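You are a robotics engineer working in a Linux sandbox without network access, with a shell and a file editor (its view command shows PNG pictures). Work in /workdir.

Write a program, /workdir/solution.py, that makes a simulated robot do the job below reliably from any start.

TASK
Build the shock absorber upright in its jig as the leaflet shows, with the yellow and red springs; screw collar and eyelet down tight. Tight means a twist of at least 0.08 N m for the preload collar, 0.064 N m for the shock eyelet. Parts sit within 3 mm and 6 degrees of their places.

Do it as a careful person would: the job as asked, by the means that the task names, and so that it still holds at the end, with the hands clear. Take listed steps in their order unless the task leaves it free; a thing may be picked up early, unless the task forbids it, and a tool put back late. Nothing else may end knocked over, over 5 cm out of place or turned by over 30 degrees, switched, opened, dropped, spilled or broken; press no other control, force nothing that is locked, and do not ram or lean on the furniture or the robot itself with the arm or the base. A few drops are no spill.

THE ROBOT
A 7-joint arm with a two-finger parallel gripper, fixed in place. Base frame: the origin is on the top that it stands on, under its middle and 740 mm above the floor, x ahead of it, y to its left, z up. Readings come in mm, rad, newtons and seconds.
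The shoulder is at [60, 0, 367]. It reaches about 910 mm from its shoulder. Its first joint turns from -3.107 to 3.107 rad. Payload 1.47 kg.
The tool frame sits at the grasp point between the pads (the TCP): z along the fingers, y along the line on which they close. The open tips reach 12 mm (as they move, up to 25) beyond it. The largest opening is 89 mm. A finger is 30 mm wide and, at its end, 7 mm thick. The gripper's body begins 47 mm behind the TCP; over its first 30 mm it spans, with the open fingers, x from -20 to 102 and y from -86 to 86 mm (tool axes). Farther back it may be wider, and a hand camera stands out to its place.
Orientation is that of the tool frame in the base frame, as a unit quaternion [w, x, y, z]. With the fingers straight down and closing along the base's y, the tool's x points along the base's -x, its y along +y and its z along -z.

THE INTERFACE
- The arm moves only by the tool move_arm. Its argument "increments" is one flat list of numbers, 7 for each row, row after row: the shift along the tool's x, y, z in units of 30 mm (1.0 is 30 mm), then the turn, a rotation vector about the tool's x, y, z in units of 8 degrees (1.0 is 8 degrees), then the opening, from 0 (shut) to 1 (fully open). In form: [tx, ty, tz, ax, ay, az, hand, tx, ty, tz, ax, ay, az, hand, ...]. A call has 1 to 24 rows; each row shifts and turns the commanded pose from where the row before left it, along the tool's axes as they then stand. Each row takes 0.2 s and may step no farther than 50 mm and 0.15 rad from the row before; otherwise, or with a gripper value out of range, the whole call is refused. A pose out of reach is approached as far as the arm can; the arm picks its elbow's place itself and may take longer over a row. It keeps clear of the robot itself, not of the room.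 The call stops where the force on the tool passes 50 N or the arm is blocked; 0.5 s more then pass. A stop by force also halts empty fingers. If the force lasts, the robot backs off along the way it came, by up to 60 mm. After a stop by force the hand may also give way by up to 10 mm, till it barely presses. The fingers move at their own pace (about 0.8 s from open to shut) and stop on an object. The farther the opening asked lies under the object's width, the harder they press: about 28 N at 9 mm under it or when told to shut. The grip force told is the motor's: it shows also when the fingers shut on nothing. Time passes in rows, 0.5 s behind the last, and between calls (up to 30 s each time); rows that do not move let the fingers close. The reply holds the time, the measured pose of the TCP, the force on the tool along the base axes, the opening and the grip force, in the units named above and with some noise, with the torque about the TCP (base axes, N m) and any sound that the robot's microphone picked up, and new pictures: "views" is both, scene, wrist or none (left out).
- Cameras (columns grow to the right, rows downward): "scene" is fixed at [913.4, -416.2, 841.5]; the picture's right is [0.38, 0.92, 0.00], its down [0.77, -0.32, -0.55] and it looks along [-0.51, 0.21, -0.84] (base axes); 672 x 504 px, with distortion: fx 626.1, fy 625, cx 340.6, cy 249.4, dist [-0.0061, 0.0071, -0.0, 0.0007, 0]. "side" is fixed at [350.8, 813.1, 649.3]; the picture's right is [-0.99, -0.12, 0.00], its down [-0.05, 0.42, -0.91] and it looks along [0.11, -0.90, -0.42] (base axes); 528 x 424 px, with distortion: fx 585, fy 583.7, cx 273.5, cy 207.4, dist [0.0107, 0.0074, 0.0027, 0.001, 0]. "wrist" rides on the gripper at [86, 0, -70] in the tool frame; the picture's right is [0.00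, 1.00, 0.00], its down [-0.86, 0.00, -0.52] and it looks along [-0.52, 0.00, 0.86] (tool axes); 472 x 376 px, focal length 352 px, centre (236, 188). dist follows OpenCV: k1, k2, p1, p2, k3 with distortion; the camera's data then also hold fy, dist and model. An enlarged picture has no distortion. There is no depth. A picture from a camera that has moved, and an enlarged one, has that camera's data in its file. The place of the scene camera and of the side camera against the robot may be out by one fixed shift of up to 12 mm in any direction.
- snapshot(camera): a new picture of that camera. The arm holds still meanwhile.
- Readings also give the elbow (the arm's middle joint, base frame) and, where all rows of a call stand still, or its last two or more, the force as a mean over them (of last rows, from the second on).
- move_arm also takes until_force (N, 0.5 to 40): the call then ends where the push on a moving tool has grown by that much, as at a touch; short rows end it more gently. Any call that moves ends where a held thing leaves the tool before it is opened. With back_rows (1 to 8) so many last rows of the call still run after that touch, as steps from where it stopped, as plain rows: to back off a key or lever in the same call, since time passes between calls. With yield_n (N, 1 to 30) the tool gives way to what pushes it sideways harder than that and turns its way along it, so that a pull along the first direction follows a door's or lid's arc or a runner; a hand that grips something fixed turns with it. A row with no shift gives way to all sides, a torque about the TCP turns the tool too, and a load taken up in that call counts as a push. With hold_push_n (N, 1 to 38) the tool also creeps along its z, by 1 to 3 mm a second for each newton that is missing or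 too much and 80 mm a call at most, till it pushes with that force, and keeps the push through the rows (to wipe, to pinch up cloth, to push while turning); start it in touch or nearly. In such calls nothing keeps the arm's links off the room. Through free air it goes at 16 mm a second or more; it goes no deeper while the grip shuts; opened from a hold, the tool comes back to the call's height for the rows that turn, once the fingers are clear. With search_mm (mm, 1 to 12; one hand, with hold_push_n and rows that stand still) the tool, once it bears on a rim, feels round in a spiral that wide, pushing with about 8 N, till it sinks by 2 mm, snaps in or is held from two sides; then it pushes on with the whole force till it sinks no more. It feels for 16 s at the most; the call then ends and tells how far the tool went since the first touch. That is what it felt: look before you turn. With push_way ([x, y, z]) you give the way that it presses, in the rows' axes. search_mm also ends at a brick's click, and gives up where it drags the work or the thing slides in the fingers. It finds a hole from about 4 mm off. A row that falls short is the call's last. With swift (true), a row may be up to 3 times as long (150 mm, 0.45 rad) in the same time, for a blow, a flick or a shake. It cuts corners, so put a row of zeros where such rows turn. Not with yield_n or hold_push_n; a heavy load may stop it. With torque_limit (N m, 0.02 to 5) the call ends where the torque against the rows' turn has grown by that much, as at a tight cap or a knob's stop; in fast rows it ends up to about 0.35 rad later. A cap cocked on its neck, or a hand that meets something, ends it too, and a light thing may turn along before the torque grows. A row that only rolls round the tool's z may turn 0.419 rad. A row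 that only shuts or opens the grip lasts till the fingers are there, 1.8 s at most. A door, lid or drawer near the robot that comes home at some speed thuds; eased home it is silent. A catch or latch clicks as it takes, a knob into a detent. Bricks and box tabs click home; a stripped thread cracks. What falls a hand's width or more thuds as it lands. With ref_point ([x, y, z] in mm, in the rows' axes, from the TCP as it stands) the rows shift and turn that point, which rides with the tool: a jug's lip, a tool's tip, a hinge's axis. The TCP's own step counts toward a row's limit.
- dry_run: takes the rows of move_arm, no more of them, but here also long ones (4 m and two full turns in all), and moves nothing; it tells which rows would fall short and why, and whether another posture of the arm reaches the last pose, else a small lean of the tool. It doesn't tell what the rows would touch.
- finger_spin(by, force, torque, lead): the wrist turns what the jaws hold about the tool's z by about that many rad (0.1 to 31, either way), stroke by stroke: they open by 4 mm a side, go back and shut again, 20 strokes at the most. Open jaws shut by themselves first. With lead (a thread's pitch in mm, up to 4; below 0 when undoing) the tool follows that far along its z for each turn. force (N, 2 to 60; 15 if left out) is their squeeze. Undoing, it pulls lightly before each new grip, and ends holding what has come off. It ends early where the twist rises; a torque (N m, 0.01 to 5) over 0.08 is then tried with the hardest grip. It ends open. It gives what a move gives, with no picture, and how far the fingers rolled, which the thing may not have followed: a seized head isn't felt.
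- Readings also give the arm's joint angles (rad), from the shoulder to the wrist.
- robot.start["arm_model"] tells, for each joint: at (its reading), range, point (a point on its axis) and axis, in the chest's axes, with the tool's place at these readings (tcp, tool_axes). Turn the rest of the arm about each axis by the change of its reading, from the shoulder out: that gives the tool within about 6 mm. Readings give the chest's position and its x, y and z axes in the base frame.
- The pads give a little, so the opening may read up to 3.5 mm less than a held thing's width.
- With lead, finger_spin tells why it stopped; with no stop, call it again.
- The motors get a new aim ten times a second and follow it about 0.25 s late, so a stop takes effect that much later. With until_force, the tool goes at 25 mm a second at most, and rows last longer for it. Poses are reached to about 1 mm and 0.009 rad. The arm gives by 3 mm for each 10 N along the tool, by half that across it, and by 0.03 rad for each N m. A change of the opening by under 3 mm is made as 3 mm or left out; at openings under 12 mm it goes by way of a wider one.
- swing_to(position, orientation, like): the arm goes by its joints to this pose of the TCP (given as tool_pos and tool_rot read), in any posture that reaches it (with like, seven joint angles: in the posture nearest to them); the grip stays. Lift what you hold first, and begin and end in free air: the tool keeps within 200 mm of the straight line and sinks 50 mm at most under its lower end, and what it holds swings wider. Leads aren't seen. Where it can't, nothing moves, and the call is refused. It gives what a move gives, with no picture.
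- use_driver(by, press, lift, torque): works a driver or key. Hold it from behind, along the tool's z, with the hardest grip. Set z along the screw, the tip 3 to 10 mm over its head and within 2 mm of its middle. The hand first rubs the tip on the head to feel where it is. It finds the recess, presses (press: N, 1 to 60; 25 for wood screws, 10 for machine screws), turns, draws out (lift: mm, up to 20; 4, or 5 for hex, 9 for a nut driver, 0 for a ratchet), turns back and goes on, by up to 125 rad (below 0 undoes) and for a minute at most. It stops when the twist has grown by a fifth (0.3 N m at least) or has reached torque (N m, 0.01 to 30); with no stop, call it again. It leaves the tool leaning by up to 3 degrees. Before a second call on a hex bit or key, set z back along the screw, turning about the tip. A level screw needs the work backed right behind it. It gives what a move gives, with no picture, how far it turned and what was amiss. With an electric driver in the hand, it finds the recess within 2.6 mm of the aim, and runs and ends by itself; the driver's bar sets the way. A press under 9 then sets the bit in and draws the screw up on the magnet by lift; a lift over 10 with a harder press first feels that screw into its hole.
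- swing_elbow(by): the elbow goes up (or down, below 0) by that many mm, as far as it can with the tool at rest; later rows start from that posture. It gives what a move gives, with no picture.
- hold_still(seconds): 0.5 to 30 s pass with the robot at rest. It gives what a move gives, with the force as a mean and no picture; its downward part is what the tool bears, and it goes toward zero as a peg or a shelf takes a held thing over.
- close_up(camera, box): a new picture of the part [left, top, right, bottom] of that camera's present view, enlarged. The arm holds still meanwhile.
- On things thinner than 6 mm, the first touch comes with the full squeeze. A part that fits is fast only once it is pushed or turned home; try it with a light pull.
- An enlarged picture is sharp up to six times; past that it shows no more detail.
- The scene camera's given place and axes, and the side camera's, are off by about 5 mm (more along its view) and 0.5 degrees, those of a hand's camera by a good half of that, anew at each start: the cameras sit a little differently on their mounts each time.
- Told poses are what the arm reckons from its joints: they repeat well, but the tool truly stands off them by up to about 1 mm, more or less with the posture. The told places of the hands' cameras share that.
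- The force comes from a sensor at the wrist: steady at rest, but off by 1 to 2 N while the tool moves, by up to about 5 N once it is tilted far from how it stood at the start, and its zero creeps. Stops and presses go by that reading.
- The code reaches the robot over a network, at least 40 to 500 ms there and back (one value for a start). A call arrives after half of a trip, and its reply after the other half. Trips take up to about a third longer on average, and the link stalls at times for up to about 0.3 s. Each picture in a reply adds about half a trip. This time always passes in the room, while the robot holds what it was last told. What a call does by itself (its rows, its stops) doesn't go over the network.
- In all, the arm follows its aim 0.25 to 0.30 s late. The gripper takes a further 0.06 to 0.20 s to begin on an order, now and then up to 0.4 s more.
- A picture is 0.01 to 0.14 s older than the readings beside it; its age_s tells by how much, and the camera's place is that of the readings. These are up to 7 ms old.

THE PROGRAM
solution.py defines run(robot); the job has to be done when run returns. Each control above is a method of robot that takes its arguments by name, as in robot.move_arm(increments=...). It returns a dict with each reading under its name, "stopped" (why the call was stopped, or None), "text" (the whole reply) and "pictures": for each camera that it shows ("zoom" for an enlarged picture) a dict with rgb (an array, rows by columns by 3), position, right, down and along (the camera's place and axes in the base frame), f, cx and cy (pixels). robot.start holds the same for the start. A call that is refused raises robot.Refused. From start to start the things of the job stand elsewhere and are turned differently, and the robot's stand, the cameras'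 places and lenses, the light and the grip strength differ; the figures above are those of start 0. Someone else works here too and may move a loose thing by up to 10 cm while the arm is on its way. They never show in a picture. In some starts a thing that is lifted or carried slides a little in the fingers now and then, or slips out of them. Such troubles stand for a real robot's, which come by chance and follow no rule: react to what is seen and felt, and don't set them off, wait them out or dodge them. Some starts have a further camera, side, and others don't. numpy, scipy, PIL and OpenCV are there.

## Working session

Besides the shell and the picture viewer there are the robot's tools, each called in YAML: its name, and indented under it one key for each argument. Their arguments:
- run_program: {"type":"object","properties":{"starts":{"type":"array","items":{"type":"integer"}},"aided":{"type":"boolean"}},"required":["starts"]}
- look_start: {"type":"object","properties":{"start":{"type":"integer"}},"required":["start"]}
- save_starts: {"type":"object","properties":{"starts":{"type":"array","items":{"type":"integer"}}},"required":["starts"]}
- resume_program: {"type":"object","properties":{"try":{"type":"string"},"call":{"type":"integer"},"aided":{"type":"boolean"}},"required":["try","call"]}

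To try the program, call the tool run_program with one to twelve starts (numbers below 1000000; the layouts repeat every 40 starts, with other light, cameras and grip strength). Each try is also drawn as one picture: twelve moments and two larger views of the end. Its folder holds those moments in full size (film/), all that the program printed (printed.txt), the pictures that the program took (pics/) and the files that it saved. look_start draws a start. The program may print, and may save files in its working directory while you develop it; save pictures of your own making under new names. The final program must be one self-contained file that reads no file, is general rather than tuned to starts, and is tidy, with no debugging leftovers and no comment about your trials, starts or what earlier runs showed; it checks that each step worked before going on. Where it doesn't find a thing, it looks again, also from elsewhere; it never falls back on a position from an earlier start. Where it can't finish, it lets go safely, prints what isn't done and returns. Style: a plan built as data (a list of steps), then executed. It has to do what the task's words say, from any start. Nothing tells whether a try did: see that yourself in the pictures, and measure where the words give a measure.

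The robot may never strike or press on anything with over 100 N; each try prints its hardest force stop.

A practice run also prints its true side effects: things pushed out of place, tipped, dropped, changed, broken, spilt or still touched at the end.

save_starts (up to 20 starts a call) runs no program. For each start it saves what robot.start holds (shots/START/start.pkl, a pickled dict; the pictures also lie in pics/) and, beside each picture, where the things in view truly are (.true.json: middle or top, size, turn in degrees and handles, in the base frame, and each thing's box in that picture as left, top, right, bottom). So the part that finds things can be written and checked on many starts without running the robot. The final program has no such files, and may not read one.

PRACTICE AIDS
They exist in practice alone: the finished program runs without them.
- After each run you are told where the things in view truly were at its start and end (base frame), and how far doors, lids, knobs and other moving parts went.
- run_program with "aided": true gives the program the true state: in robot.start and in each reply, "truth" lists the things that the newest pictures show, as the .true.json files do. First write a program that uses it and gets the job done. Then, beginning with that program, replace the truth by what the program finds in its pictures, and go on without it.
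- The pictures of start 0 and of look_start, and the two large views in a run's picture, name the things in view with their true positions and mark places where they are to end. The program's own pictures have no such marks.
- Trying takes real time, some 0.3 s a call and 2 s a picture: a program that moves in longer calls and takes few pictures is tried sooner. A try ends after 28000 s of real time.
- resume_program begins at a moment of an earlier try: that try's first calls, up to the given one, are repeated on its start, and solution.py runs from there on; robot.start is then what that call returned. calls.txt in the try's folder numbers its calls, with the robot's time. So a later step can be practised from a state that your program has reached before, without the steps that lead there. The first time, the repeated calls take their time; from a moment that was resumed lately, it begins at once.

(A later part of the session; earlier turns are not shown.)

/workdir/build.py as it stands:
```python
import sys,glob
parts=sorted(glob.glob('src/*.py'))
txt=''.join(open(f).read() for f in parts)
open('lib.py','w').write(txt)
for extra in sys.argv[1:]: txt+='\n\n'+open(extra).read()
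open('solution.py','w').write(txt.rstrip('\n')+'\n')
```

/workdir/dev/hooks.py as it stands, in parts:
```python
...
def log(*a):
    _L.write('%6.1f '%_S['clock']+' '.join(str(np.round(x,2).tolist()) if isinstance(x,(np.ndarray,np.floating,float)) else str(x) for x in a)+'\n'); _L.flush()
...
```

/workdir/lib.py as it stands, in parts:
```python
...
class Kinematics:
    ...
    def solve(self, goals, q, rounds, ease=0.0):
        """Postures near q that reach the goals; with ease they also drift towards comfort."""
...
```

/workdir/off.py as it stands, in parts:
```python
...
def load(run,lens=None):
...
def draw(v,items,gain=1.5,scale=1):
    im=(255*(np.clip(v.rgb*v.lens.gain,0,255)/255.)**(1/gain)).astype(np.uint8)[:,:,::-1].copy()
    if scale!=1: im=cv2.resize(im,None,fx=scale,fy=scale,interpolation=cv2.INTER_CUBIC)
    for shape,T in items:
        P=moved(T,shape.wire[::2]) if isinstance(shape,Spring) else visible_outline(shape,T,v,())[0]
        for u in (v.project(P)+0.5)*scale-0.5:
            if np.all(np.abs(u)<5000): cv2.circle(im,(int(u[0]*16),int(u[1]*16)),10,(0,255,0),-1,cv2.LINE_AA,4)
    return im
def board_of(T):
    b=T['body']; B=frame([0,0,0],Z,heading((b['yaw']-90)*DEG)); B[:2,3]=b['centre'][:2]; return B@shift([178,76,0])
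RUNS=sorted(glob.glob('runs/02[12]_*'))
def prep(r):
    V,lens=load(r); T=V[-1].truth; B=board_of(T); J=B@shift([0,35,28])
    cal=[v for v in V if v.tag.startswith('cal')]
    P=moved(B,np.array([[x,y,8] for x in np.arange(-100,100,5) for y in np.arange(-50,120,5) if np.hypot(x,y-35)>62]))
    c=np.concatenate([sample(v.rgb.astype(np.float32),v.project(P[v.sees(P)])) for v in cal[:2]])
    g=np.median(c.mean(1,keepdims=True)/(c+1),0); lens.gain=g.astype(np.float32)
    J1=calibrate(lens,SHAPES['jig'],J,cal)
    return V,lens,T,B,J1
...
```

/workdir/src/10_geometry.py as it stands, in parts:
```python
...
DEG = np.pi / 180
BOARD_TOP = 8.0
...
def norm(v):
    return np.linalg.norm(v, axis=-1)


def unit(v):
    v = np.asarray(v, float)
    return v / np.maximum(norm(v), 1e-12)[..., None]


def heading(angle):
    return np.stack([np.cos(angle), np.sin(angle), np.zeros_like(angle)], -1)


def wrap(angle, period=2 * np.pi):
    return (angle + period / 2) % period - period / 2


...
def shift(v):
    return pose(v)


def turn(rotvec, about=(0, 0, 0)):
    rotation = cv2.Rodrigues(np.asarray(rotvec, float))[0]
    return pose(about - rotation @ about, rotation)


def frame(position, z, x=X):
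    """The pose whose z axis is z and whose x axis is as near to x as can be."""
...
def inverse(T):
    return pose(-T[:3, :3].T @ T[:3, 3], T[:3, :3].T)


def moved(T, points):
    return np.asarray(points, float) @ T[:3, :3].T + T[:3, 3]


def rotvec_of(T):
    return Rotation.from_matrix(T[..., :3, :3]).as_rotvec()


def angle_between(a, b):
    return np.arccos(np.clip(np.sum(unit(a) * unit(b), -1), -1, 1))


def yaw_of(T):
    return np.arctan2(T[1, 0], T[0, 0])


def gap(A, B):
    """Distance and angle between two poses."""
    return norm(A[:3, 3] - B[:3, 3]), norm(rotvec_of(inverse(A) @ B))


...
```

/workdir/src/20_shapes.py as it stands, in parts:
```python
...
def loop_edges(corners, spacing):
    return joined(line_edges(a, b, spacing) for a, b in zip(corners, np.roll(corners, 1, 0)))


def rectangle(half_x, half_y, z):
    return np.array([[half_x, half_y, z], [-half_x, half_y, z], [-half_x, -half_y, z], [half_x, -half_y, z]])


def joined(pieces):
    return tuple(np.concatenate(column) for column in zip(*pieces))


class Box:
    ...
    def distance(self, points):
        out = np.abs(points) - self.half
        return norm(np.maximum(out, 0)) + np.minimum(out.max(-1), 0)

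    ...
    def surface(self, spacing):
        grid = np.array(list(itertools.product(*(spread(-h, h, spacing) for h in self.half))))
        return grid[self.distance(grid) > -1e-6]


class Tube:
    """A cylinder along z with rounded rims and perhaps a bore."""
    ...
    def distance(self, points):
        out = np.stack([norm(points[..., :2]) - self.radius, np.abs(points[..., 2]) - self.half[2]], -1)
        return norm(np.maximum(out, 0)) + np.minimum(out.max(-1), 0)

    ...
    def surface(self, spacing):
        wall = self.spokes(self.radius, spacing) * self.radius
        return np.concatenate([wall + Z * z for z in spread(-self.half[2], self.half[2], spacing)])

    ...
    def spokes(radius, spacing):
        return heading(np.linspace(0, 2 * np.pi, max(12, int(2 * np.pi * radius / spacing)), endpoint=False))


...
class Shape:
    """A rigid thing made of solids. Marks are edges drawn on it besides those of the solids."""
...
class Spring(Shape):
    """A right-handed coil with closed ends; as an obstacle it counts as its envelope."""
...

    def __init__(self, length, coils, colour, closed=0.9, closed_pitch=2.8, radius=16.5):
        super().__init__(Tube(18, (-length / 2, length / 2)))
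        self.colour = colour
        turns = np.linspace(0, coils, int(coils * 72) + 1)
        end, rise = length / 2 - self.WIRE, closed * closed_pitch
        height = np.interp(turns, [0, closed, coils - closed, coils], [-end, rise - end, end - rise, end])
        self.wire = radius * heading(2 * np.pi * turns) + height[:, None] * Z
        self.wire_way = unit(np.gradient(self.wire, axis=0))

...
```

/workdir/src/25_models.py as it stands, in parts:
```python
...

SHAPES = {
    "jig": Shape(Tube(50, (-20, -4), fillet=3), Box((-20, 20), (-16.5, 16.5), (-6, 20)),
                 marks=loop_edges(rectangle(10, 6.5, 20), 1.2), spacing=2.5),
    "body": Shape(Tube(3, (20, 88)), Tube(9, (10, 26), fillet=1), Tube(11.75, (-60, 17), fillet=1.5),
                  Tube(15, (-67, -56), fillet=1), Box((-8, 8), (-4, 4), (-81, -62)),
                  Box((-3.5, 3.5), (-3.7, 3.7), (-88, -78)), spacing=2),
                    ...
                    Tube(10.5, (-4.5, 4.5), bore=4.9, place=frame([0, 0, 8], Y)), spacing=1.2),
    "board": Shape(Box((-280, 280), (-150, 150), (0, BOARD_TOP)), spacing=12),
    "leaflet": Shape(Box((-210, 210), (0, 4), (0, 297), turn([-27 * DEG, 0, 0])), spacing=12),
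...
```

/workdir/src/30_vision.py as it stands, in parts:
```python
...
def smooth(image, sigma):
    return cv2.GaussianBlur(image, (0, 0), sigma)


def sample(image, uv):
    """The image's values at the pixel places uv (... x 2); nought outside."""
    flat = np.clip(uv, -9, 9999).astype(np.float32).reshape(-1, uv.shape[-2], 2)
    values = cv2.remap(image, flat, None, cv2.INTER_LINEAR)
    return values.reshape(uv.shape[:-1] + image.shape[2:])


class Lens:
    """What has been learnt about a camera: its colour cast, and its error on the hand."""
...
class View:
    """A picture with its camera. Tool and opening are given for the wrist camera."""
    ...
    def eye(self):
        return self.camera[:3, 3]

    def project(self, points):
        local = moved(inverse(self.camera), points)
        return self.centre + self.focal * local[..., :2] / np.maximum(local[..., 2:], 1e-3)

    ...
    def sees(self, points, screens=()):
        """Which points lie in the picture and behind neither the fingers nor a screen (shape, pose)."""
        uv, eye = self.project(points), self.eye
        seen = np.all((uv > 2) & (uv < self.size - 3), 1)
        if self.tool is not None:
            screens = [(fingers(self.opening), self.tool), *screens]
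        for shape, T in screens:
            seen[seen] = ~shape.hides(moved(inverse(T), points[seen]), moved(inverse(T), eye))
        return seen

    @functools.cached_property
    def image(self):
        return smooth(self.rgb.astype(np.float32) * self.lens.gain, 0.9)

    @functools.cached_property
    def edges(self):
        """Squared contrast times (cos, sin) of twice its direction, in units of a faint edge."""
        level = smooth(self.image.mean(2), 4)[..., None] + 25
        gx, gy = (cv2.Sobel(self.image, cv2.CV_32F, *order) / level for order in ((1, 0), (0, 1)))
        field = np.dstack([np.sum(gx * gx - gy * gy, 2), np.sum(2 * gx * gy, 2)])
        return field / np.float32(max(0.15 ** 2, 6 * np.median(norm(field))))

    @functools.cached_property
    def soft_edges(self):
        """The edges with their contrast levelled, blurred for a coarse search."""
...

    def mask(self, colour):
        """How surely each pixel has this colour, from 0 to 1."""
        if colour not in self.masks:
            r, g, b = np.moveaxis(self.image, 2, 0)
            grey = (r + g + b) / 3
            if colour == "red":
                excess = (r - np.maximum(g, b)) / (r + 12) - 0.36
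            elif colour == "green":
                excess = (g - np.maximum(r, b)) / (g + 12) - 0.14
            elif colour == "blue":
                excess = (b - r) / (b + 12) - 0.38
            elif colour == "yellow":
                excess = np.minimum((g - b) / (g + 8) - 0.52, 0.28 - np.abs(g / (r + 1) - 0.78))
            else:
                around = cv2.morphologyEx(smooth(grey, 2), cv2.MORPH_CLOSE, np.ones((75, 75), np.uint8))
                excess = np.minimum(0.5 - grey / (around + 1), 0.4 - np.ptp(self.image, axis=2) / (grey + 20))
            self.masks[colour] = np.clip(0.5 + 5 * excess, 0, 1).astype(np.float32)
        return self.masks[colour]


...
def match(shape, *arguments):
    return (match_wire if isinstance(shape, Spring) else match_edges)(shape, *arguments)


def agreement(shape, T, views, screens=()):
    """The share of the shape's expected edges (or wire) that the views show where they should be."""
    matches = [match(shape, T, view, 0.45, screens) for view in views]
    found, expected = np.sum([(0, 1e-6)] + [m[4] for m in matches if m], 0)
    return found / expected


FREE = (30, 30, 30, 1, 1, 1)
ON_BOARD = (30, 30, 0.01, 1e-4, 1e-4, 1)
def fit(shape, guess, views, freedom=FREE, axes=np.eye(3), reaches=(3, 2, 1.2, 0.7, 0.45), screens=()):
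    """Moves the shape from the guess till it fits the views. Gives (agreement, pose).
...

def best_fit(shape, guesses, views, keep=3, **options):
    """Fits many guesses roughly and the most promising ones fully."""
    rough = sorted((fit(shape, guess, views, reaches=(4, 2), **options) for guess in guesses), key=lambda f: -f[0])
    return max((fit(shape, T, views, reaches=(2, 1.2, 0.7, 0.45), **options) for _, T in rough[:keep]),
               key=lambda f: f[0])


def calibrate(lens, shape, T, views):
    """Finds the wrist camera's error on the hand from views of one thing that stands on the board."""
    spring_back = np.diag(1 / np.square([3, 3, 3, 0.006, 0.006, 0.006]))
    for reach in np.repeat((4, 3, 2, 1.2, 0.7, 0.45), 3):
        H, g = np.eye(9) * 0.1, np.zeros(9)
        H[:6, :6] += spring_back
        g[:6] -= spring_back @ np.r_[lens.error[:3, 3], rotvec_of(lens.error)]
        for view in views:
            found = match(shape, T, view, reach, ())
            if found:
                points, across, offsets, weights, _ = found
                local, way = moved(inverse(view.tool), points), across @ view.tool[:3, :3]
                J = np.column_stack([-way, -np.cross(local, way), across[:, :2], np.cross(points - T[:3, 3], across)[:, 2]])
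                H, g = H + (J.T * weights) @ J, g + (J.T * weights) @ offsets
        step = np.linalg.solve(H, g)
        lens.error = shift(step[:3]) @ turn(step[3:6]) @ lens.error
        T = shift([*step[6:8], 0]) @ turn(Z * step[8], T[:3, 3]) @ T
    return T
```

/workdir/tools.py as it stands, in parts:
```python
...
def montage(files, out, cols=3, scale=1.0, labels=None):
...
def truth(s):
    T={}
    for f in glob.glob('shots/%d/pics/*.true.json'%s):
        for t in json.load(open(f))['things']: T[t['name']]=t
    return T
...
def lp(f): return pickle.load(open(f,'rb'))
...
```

View /workdir/tmp/m0.png

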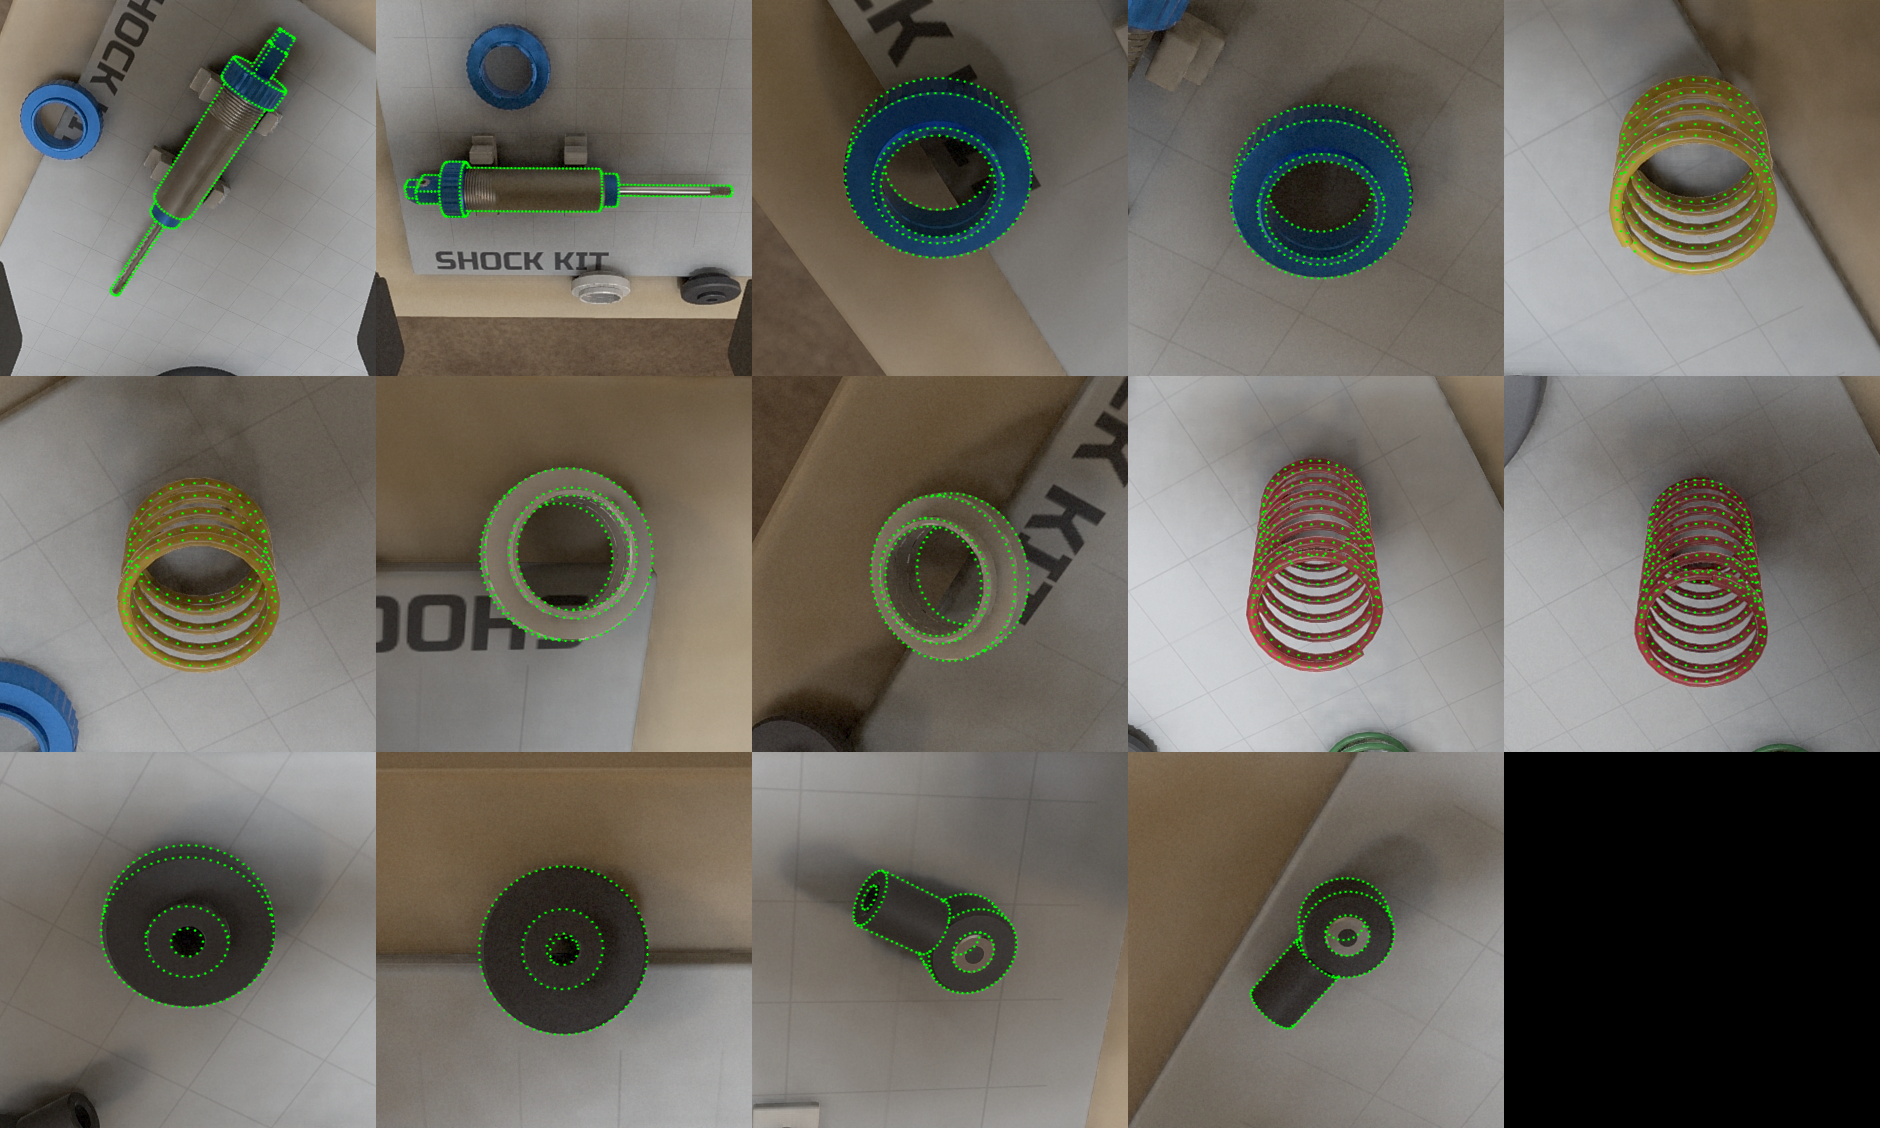

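```bash
cd /workdir; cat > tmp/dims.py <<'EOF'
import sys; sys.path.insert(0,'.')
from off import *
D={r:prep(r) for r in RUNS[:10]}
for r in D:
    D[r]=([v for v in D[r][0] if v.tag.startswith('cal')],)+D[r][1:]
def mk(p): return Shape(Tube(p['r'], (-20+p['lo'], p['top']), fillet=p['fil']), Box((-p['bx'], p['bx']), (-p['by'], p['by']), (-8, p['bz'])), marks=loop_edges(rectangle(p['sx'], p['sy'], p['bz']), 1.2), spacing=2.5)
def quick(lens,shape,T,views):
    e0=lens.error.copy()
    spring_back = np.diag(1 / np.square([3, 3, 3, 0.006, 0.006, 0.006]))
    for reach in (0.8,0.5):
        H, g = np.eye(9) * 0.1, np.zeros(9); H[:6, :6] += spring_back; g[:6] -= spring_back @ np.r_[lens.error[:3, 3], rotvec_of(lens.error)]
        for view in views:
            points, across, offsets, weights, _ = match(shape, T, view, reach, ())
            local, way = moved(inverse(view.tool), points), across @ view.tool[:3, :3]
            J = np.column_stack([-way, -np.cross(local, way), across[:, :2], np.cross(points - T[:3, 3], across)[:, 2]])
            H, g = H + (J.T * weights) @ J, g + (J.T * weights) @ offsets
        step = np.linalg.solve(H, g); lens.error = shift(step[:3]) @ turn(step[3:6]) @ lens.error; T = shift([*step[6:8], 0]) @ turn(Z * step[8], T[:3, 3]) @ T
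    a=np.mean([fit(shape,T,[v],ON_BOARD,reaches=(0.3,))[0] for v in views[1::2]]); e=lens.error[:3,3].copy(); lens.error=e0
    return a,e
def ev(p):
    s=mk(p); o=[quick(lens,s,J,V) for V,lens,T,B,J in D.values()]
    return np.mean([a for a,_ in o]),np.mean([e for _,e in o],0)
p=dict(r=50,lo=0,top=-4,fil=3,bx=20,by=16.5,bz=20,sx=10,sy=6.5)
best,e=ev(p); print(best,e)
for it in range(2):
    for k,st in dict(top=0.5,fil=0.5,bx=0.2,by=0.2,sx=0.2,sy=0.2,lo=1).items():
        for sg in (1,-1):
            while True:
                q=dict(p); q[k]+=sg*st; a,e1=ev(q)
                if a>best: best,p,e=a,q,e1
                else: break
    print(round(best,4),{k:round(v,2) for k,v in p.items()},e,flush=True)
for r in (49.5,49.75,50,50.25):
    print(r,ev(dict(p,r=r)))
EOF
time python3 tmp/dims.py
```

```text
0.6860355411544626 [ 0.1316642  -0.47876796 -1.04792023]
0.8477 {'r': 50, 'lo': -2, 'top': -6.5, 'fil': 3, 'bx': 20.4, 'by': 16.9, 'bz': 20, 'sx': 10, 'sy': 6.5} [ 0.00418588 -0.41973239  1.08881765]
0.8549 {'r': 50, 'lo': -3, 'top': -6.0, 'fil': 3, 'bx': 20.4, 'by': 16.9, 'bz': 20, 'sx': 10, 'sy': 6.5} [ 0.25314935 -0.4126684   0.62299557]
49.5 (np.float64(0.8345075606364816), array([-0.76052117, -0.43515707,  2.25835815]))
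49.75 (np.float64(0.8538842041143923), array([-0.27571487, -0.42552517,  1.46621629]))
50 (np.float64(0.854861366571398), array([ 0.25314935, -0.4126684 ,  0.62299557]))
50.25 (np.float64(0.8397364815674031), array([ 0.7898859 , -0.39414742, -0.23237902]))
real	0m29.557s
user	0m28.924s
sys	0m0.272s
```

```bash
cd /workdir; python3 - <<'EOF'
import re
s=open('src/25_models.py').read()
s=s.replace('Tube(50, (-20, -4), fillet=3), Box((-20, 20), (-16.5, 16.5), (-6, 20))','Tube(50, (-23, -6), fillet=3), Box((-20.4, 20.4), (-16.9, 16.9), (-8, 20))')
open('src/25_models.py','w').write(s)
EOF
python3 build.py; cat > tmp/dims.py <<'EOF'
import sys; sys.path.insert(0,'.')
from off import *
F=pickle.load(open('tmp/F.pkl','rb'))
names=sys.argv[1:]
D={}
for r in RUNS:
    V,lens,T,B,J=prep(r); D[r]=([v for v in V if v.tag[:-1] in names],T,B)
M={
'collar':(lambda p:Shape(Tube(p['rs'],(-6.2,p['zt']),bore=p['b'],fillet=p['f']),Tube(p['r'],(-6.5,p['zf']),bore=13.3,fillet=p['g'])),dict(rs=14.25,zt=6.5,b=12.4,r=20.5,zf=2.5,f=0.6,g=0.6)),
'coupler':(lambda p:Shape(Tube(p['rs'],(-p['zt'],p['zt']),bore=p['b'],fillet=p['f']),Tube(p['r'],(-p['zf'],p['zf']),bore=13.3,fillet=p['g'])),dict(rs=14.25,zt=7,b=12.4,r=19,zf=3.5,f=0.6,g=0.6)),
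'cup':(lambda p:Shape(Tube(p['rb'],(-6.7,p['zt']),bore=p['b'],fillet=p['f']),Tube(14,(-7,0),bore=5),Tube(p['r'],(p['zl'],p['zf']),bore=6,fillet=p['g'])),dict(rb=9,zt=7,b=3.5,r=19,zl=-2.5,zf=4,f=0.6,g=0.6)),
'eyelet':(lambda p:Shape(Tube(p['rs'],(p['z0'],p['z1']),bore=p['b'],fillet=p['f']),Tube(p['r'],(-p['h'],p['h']),fillet=p['g'],place=frame([0,0,8],Y)),marks=joined((np.array([[0,s*p['hb'],8]])+p['rb']*heading(a)[:,[0,2,1]],heading(a+np.pi/2)[:,[0,2,1]],np.full(len(a),0.7)) for s in (1,-1) for a in [np.arange(24)*np.pi/12]),spacing=1.2),dict(rs=6.5,z0=-18.5,z1=-1.5,b=2.8,r=10.5,h=4.5,rb=4.9,hb=4.7,f=0.6,g=0.6)),
'body':(lambda p:Shape(Tube(p['rr'],(20,p['zt']),fillet=p['fr']),Tube(p['rs'],(10,p['zs']),fillet=p['fs']),Tube(p['r'],(-60,p['z1']),fillet=p['f']),Tube(p['rc'],(p['c0'],p['c1']),fillet=p['fc']),Box((-p['tx'],p['tx']),(-p['ty'],p['ty']),(p['t0'],-62)),Box((-p['ux'],p['ux']),(-p['ty']+0.3,p['ty']-0.3),(p['u0'],-78)),spacing=2),dict(rr=3,zt=88,fr=0.6,rs=9,zs=26,fs=1,r=11.75,z1=17,f=1.5,rc=15,c0=-67,c1=-56,fc=1,tx=8,ty=4,t0=-81,ux=3.5,u0=-88)),
'yellow spring':(lambda p:Spring(p['L'],p['n']/10,'yellow',p['c']/2,p['cp'],p['r']),dict(L=35,n=50,c=1.8,cp=2.8,r=16.5)),
'red spring':(lambda p:Spring(p['L'],p['n']/10,'red',p['c']/2,p['cp'],p['r']),dict(L=70,n=80,c=1.8,cp=2.8,r=16.5)),
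}
def resid(s,T,vs):
    m=[match(s,T,v,0.45,()) for v in vs]
    return -np.sqrt(sum((x[3]*x[2]**2).sum() for x in m)/sum(x[3].sum() for x in m))
for n in names:
    mk,p=M[n]
    def ev(p,store=False):
        s=mk(p); out=[]
        for r,(V,T,B) in D.items():
            vs=[v for v in V if v.tag[:-1]==n]
            a,P=fit(s,F[r,n],vs,reaches=(1,0.6,0.45) if store else (0.45,),screens=[(SHAPES['fittings'],B)])
            if store: F[r,n]=P
            out.append(resid(s,P,vs) if 'spring' in n else a)
        return np.mean(out)
    best=ev(p,True); print(n,best)
    for it in range(2):
        for k in p:
            for sg in (1,-1):
                for _ in range(5):
                    q=dict(p); q[k]+=sg*(0.15 if k[0] in 'rb' else 0.25); a=ev(q)
                    if a>best+3e-4: best,p=a,q
                    else: break
        best=ev(p,True)
    print(round(best,4),{k:round(v,2) for k,v in p.items()},flush=True)
    print('  z',np.round([F[r,n][2,3] for r in D],1).tolist()); print('  dt',np.round([angle_between(F[r,n][:3,2],Z)/DEG-D[r][1][n]['tilt'] for r in D],1).tolist())
    if n=='body': print('  roll',np.round([np.arcsin(F[r,n][2,1])/DEG for r in D],1).tolist())
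EOF
(python3 tmp/dims.py collar coupler cup eyelet > tmp/d1.txt 2>&1 &  python3 tmp/dims.py body 'yellow spring' 'red spring' > tmp/d2.txt 2>&1; wait); cat tmp/d1.txt tmp/d2.txt
```

```text
collar 0.8598330140351038
0.8795 {'rs': 14.25, 'zt': 6.25, 'b': 12.55, 'r': 20.65, 'zf': 2.0, 'f': 0.35, 'g': 0.6}
  z [15.4, 14.7, 14.9, 14.9, 14.3, 14.1, 12.0, 14.0, 15.1, 15.4, 13.9, 15.2, 14.2, 14.7]
  dt [0.4, 0.3, 0.0, 0.3, 0.1, 0.3, 0.3, 0.4, 0.3, 0.4, -0.2, 0.4, 0.3, 0.3]
coupler 0.8192142677974535
0.8391 {'rs': 14.1, 'zt': 6.75, 'b': 12.55, 'r': 18.85, 'zf': 3.5, 'f': 0.35, 'g': 0.6}
  z [12.7, 15.1, 14.9, 14.7, 14.7, 15.1, 15.1, 12.4, 14.9, 15.1, 13.4, 15.1, 15.2, 14.8]
  dt [0.7, 0.7, 0.2, 0.5, 0.2, 0.5, 0.6, 0.3, 0.3, 0.5, 0.2, 0.6, 0.6, 0.5]
cup 0.7980037991683592
0.8429 {'rb': 8.85, 'zt': 6.5, 'b': 3.65, 'r': 18.85, 'zl': -2.25, 'zf': 4.0, 'f': 0.35, 'g': 0.85}
  z [14.5, 15.3, 15.2, 15.3, 14.8, 14.9, 14.9, 12.1, 14.9, 15.5, 14.8, 15.1, 13.0, 12.0]
  dt [0.8, 1.6, 1.9, 2.3, 1.3, 1.8, 0.7, 1.3, 1.9, 0.5, 0.7, 2.4, 1.4, -0.1]
eyelet 0.8557734263800949
0.8751 {'rs': 6.35, 'z0': -18.5, 'z1': -1.5, 'b': 2.95, 'r': 10.5, 'h': 4.25, 'rb': 4.75, 'hb': 4.95, 'f': 0.6, 'g': 0.35}
  z [14.2, 9.5, 14.8, 14.2, 5.7, 14.3, 14.7, 13.8, 14.4, 15.0, 14.6, 10.6, 14.7, 14.4]
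  dt [1.6, 1.6, 1.4, 1.0, 1.4, 1.5, 1.4, 1.7, 1.2, 1.5, 1.5, 1.0, 0.2, 1.1]
body 0.6115453080671538
0.6969 {'rr': 2.55, 'zt': 86.5, 'fr': 0.6, 'rs': 8.7, 'zs': 25.5, 'fs': 1, 'r': 11.9, 'z1': 17.25, 'f': 2.0, 'rc': 15.45, 'c0': -67.25, 'c1': -55.5, 'fc': 1.25, 'tx': 7.5, 'ty': 4.25, 't0': -81, 'ux': 3.5, 'u0': -88}
  z [25.7, 25.7, 26.0, 25.7, 25.0, 25.8, 25.7, 24.7, 25.6, 24.5, 25.8, 25.7, 26.3, 25.5]
  dt [0.1, -0.0, -0.2, -0.0, -0.1, -0.4, 0.1, -0.3, -0.0, -0.6, 0.1, -0.1, 0.1, 0.2]
  roll [-7.7, -9.9, -7.4, -11.0, -5.5, -12.1, -5.9, -8.7, -10.6, -6.1, -5.4, -9.5, -11.2, -6.1]
yellow spring -0.5646558696827289
-0.5565 {'L': 35.0, 'n': 50.25, 'c': 1.8, 'cp': 2.8, 'r': 16.35}
  z [25.7, 22.4, 22.0, 22.0, 24.8, 25.3, 25.4, 23.8, 25.5, 25.6, 17.7, 25.2, 22.1, 22.2]
  dt [1.0, 0.3, 0.4, 0.9, 0.7, 1.0, 0.8, 0.6, 0.6, 0.8, 0.9, 0.9, -0.2, 1.0]
red spring -0.6443962888001
-0.6294 {'L': 70.75, 'n': 80, 'c': 1.8, 'cp': 2.3, 'r': 16.2}
  z [43.0, 42.8, 42.8, 42.6, 35.6, 24.2, 17.6, 42.3, 18.6, 42.8, 43.1, 42.8, 43.4, 17.9]
  dt [0.1, 0.4, 0.2, 0.3, 0.2, 21.7, -0.5, 0.2, 0.1, 0.2, 0.3, 0.2, 0.4, 0.1]
```

```bash
cd /workdir; python3 - <<'EOF'
s=open('src/25_models.py').read()
a=s.index('    "body": Shape'); b=s.index('    "board": Shape')
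s=s[:a]+'''    "body": Shape(Tube(2.55, (20, 87)), Tube(8.7, (10, 25.5), fillet=1), Tube(11.9, (-60, 17.2), fillet=1.9),
                  Tube(15.4, (-67.2, -55.5), fillet=1.2), Box((-7.5, 7.5), (-4.2, 4.2), (-82, -62)),
                  Box((-3.5, 3.5), (-3.9, 3.9), (-88, -78)), spacing=2),
    "collar": Shape(Tube(14.25, (-6.2, 6.4), bore=12.5, fillet=0.4), Tube(20.6, (-6.5, 2.1), bore=13.3)),
    "yellow spring": Spring(35, 5, "yellow"),
    "coupler": Shape(Tube(14.15, (-6.8, 6.8), bore=12.5, fillet=0.4), Tube(18.9, (-3.5, 3.5), bore=13.3)),
    "red spring": Spring(70, 8, "red"),
    "green spring": Spring(70, 8, "green"),
    "cup": Shape(Tube(8.85, (-6.7, 6.6), bore=3.65, fillet=0.4), Tube(14, (-7, 0), bore=5),
                 Tube(18.9, (-2.3, 4), bore=6, fillet=0.8)),
    "eyelet": Shape(Tube(6.35, (-18.5, -1.5), bore=2.9), Tube(10.5, (-4.3, 4.3), fillet=0.4, place=EYE),
                    marks=joined(loop_edges(moved(EYE, Tube.spokes(4.8, 1.2) * 4.8 + Z * z), 2) for z in (4.9, -4.9)),
                    spacing=1.2),
'''+s[b:]
s=s.replace('SHAPES = {','EYE = frame([0, 0, 8], Y)\nSHAPES = {')
open('src/25_models.py','w').write(s)
s=open('src/20_shapes.py').read()
s=s.replace('closed=0.9, closed_pitch=2.8, radius=16.5):','):').replace('colour, ):','colour):').replace('rise = length / 2 - self.WIRE, closed * closed_pitch','rise = length / 2 - self.WIRE, 2.3').replace('[0, closed, coils - closed, coils]','[0, 0.9, coils - 0.9, coils]').replace('self.wire = radius * heading','self.wire = 16.3 * heading')
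open('src/20_shapes.py','w').write(s)
s=open('src/30_vision.py').read()
s=s.replace('''    def mask(self, colour):''','''    @functools.cached_property
    def paleness(self):
        """High on the grey board and the white leaflet, low on wood, walls and floor."""
        red, blue = self.image[..., 0], self.image[..., 2]
        return smooth((blue - red - 8) / (blue + red + 20), 1)

    def mask(self, colour):''')
a=s.index('    @functools.cached_property\n    def soft_edges'); b=s.index('    @functools.cached_property\n    def paleness')
s=s[:a]+s[b:]
a=s.index('def best_fit'); b=s.index('def calibrate')
s=s[:a]+'''def best_fit(shape, guesses, views, **options):
    """Fits the more promising guesses roughly and the best of those fully."""
    if len(guesses) > 14:
        guesses = sorted(guesses, key=lambda T: -agreement(shape, T, views, options.get("screens", ()), 2.5))[:14]
    rough = sorted((fit(shape, guess, views, reaches=(4, 2), **options) for guess in guesses), key=lambda f: -f[0])
    return max((fit(shape, T, views, reaches=(2, 1.2, 0.7, 0.45), **options) for _, T in rough[:3]), key=lambda f: f[0])


'''+s[b:]
s=s.replace('def agreement(shape, T, views, screens=()):','def agreement(shape, T, views, screens=(), reach=0.45):').replace('match(shape, T, view, 0.45, screens) for view in views]','match(shape, T, view, reach, screens) for view in views]')
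open('src/30_vision.py','w').write(s)
EOF
cat > src/35_search.py <<'EOF'
# ---------------------------------------------------------------- searching

COLOURS = {"jig": "dark", "body": "blue", "green spring": "green", "red spring": "red", "yellow spring": "yellow",
           "collar": "blue", "cup": "dark", "eyelet": "dark", "coupler": None}
JIG_HOME = shift([0, 35, BOARD_TOP + 20])
BODY_HOME = frame([-178, -76, 25.6], X, Z) @ turn(-7 * DEG * Z)


def flat_poses(xs, ys, yaws):
    x, y, yaw = (values.ravel() for values in np.meshgrid(xs, ys, yaws))
    poses = np.tile(np.eye(4), (len(x), 1, 1))
    poses[:, :3, 0], poses[:, :3, 1] = heading(yaw), heading(yaw + np.pi / 2)
    poses[:, 0, 3], poses[:, 1, 3] = x, y
    return poses


def find_pale_sheet(corners, guesses, views, step):
    """The pose, near one of the guesses that lie `step` apart, where a pale rectangle stands out best."""
    border, along, _ = loop_edges(corners, 28)
    inward = unit(np.cross(np.cross(along, corners.mean(0) - border), along))

    def best(poses, band, count):
        score = np.zeros(len(poses))
        for view in views:
            for first in range(0, len(poses), 8000):
                T = poses[first:first + 8000]
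                inner, outer = (view.project((border + side * band * inward) @ T[:, :3, :3].transpose(0, 2, 1)
                                             + T[:, None, :3, 3]) for side in (1, -1))
                shown = np.all((np.minimum(inner, outer) > 1) & (np.maximum(inner, outer) < view.size - 2), 2)
                contrast = sample(view.paleness, inner) - sample(view.paleness, outer)
                score[first:first + 8000] += np.sum(shown * np.tanh(contrast / 0.08), 1)
        order = np.argsort(-score)[:count]
        return poses[order], score[order[0]] / len(border)

    while True:
        guesses, score = best(guesses, max(0.9 * step, 3), 12 if step > 5 else 2)
        if step < 1:
            return score, guesses[0]
        step /= 2
        steps = step * np.arange(-2, 3)
        guesses = (guesses[:, None] @ flat_poses(steps, steps, steps / 280)).reshape(-1, 4, 4)


def find_board(view):
    """The board's pose from a fixed camera's picture, or None. The jig tells which way round it lies."""
    guesses = flat_poses(np.arange(-700, 800, 26), np.arange(-750, 751, 26), np.arange(0, 180, 6) * DEG)
    guesses = guesses[view.sees(guesses[:, :3, 3]) & (np.abs(norm(guesses[:, :2, 3]) - 520) < 260)]
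    score, T = find_pale_sheet(rectangle(280, 150, BOARD_TOP), guesses, [view], 26)
    disc = Tube.spokes(38, 10) * 38 - 6 * Z
    darkness = [sample(view.mask("dark"), view.project(moved(B @ JIG_HOME, disc))).mean() for B in (T, T @ turn(np.pi * Z))]
    if score < 0.45 or abs(darkness[0] - darkness[1]) < 0.2:
        return None
    return T if darkness[0] > darkness[1] else T @ turn(np.pi * Z)


def find_leaflet(board, views):
    sheet = SHAPES["leaflet"].solids[0]
    corners = moved(sheet.place @ frame([0, -sheet.half[1], 0], Y), rectangle(*sheet.half[[0, 2]], 0))
    guesses = board @ flat_poses(np.arange(-180, 181, 15), np.arange(165, 270, 15), np.arange(-21, 22, 3.5) * DEG)
    return find_pale_sheet(corners, guesses, views, 15)


def ring_response(view, uv):
    """How much the picture, laid flat on a grid of 2 mm cells, looks like a ring of the coupler's size."""
    grey = np.log(sample(view.image, uv).mean(2) + 25)
    gradient = cv2.Sobel(grey, cv2.CV_32F, 1, 0) + 1j * cv2.Sobel(grey, cv2.CV_32F, 0, 1)
    field = gradient ** 2 / (np.abs(gradient) ** 2 + 0.25 ** 2)
    place = np.add.outer(1j * np.arange(-24, 25, 2), np.arange(-24, 25, 2)) + 1e-6
    ring = sum(np.exp(-0.5 * ((np.abs(place) - radius) / 1.8) ** 2) for radius in (12.5, 18.5))
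    kernel = ring / ring.sum() * (place / np.abs(place)) ** 2
    return cv2.filter2D(field.real, -1, kernel.real) + cv2.filter2D(field.imag, -1, kernel.imag)


def candidates(name, views, board, others):
    """Places on and round the board where the views suggest that a part lies, the likeliest first."""
    heights = {"jig": (22,), "red spring": (22, 43), "green spring": (22, 43), "yellow spring": (23,)}.get(name, (14,))
    size = {"jig": 30, "eyelet": 7, "body": 7}.get(name, 11) / 2
    x, y = np.meshgrid(np.arange(-480, 481, 2.0), np.arange(-260, 331, 2.0))
    found = []
    for height in heights:
        points = moved(board, np.dstack([x, y, np.full_like(x, height)]))
        total, count = np.zeros(x.shape), np.zeros(x.shape)
        for view in views:
            uv = view.project(points)
            seen = view.sees(points[::4, ::4].reshape(-1, 3)).reshape(points[::4, ::4].shape[:2])
            seen = cv2.resize(seen.astype(np.float32), x.shape[::-1])
            if COLOURS[name] is None:
                evidence = ring_response(view, uv)
            else:
                flat = sample(view.mask(COLOURS[name]), uv)
                evidence = smooth(flat, size) - (smooth(flat, 2.5 * size) if COLOURS[name] == "dark" else 0)
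            total, count = total + seen * evidence, count + seen
        evidence = total / (count + 0.3)
        peaks = (evidence == ndimage.maximum_filter(evidence, 15)) & (evidence > 0.1)
        found += zip(evidence[peaks], points[peaks])
    found.sort(key=lambda item: -item[0])
    return [point for _, point in found
            if all(shape.distance(moved(inverse(T), point)) > 4 for shape, T in others)][:5]


def guesses_at(name, point):
    """The ways in which a part may rest with its middle (the body: its cap) at about this point."""
    def leaning(lean, count, span=2 * np.pi):
        return [np.sin(lean * DEG) * heading(a) + np.cos(lean * DEG) * Z for a in np.arange(count) * span / count]

    if name == "jig":
        return [frame([*point[:2], BOARD_TOP + 20], Z, way) for way in leaning(90, 12, np.pi)]
    if name == "body":
        return [frame(point + [0, 0, 9], way, Z) @ shift(62 * Z) for way in leaning(92, 90)]
    if name == "eyelet":
        return [frame(point, way, np.cross(Z, way)) @ shift(-2 * Z) for way in leaning(92, 14)]
    if isinstance(SHAPES[name], Spring):
        axes = [Z, *leaning(20, 6), *leaning(55, 10), *leaning(90, 8, np.pi)]
        return [frame(point, axis, [0.3, 0.5, 0.8]) @ turn(phase * Z) for axis in axes for phase in (0, 2.1, 4.2)]
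    axes = [Z, *leaning(25, 6)]
    return [frame(point, axis) for axis in axes + ([] if name == "coupler" else [-axis for axis in axes])]


def has_its_colour(name, T, views):
    if name == "body" or isinstance(SHAPES[name], Spring):
        return True
    points = moved(T, 0.85 * SHAPES[name].surface(4))

    def share(colour):
        values = [sample(view.mask(colour), view.project(points[seen])) for view in views
                  for seen in [view.sees(points)] if seen.any()]
        return np.concatenate(values).mean() if values else 0.0

    if COLOURS[name]:
        return share(COLOURS[name]) > 0.4 and (name == "collar" or share("blue") < 0.3)
    return all(share(colour) < 0.35 for colour in ("dark", "blue", "yellow", "red", "green"))


def recognise(name, guesses, views, screens=()):
    """The best (agreement, pose) for a part near the guesses; the agreement is nought for the wrong colour."""
    point = guesses[0][None, :3, 3]
    views = sorted((view for view in views if view.sees(point, screens)[0]),
                   key=lambda view: norm(view.project(point)[0] - view.centre))[:3]
    if not views:
        return 0.0, guesses[0]
    freedom = ON_BOARD if name == "jig" else FREE if len(views) > 1 else (30, 30, 1.5, 1, 1, 1)
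    score, T = best_fit(SHAPES[name], guesses, views, freedom=freedom, screens=screens)
    return score * (has_its_colour(name, T, views) and -3 < T[2, 3] < 75), T


EOF
python3 build.py; cat > tmp/a.py <<'EOF'
import sys; sys.path.insert(0,'.')
from off import *
from tools import truth,lp
ims=[]
for s in range(39):
    if s==19: continue
    T={'body':truth(s)['shock body']}; B=board_of(T); v=View(lp('shots/%d/start.pkl'%s)['pictures']['scene'],Lens())
    t=time.time(); G=find_board(v); t=time.time()-t
    if G is None: print(s,'NONE',end='; '); ims.append(draw(v,[])); continue
    sc,L=find_leaflet(G,[v]); l=truth(s).get('shock leaflet'); e=''
    if l:
        Lt=frame([*l['centre'][:2],0],Z,heading(l['yaw']*DEG))@shift([0,-96.5,0]); e=np.round([*(inverse(Lt)@L)[:2,3],wrap(yaw_of(L)-yaw_of(Lt))/DEG]).astype(int).tolist()
    print(s,'%.0f %.1f'%(gap(G,B)[0],gap(G,B)[1]/DEG),'L%.2f'%sc,e,end='; ')
    if s in (2,3,30,34): ims.append(draw(v,[(SHAPES['board'],G),(SHAPES['leaflet'],L)],1))
print(t)
montage(ims[:6],'tmp/m0.png',cols=3,labels=['']*9,scale=0.8)
EOF
python3 tmp/a.py
```

```text
0 10 0.0 L0.44 ; 1 24 0.2 L0.29 ; 2 4 0.2 L0.35 [-9, 8, -1]; 3 17 0.3 L0.34 [-17, 9, -1]; 4 8 0.2 L0.41 ; 5 20 0.2 L0.44 [17, -1, -1]; 6 7 0.3 L0.51 ; 7 18 0.3 L0.48 ; 8 13 0.7 L0.51 ; 9 16 0.3 L0.51 ; 10 13 0.3 L0.65 ; 11 15 0.0 L0.34 ; 12 26 0.3 L0.50 [22, -6, 1]; 13 16 0.0 L0.52 ; 14 6 0.3 L0.36 [-8, 7, 1]; 15 4 0.5 L0.56 ; 16 9 0.3 L0.53 ; 17 11 0.7 L0.35 [-10, 5, -1]; 18 18 0.3 L0.34 [-18, 7, 0]; 20 10 0.2 L0.45 [-1, 16, 0]; 21 6 0.3 L0.49 [-1, 9, 0]; 22 11 0.3 L0.31 ; 23 9 0.3 L0.47 ; 24 14 0.0 L0.39 [5, -11, -1]; 25 18 0.0 L0.53 ; 26 9 0.2 L0.62 [-1, 4, 0]; 27 8 0.0 L0.50 ; 28 8 0.3 L0.39 ; 29 18 0.2 L0.30 [-2, -14, 0]; 30 17 0.7 L0.44 [-2, 13, 1]; 31 11 0.2 L0.62 ; 32 9 0.2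 L0.37 [-5, 18, 1]; 33 3 0.7 L0.45 ; 34 9 0.2 L0.48 [11, 5, 0]; 35 10 0.2 L0.47 [-21, 14, 1]; 36 10 0.7 L0.40 [-14, 9, 1]; 37 12 0.5 L0.60 ; 38 NONE; 0.32408666610717773
```

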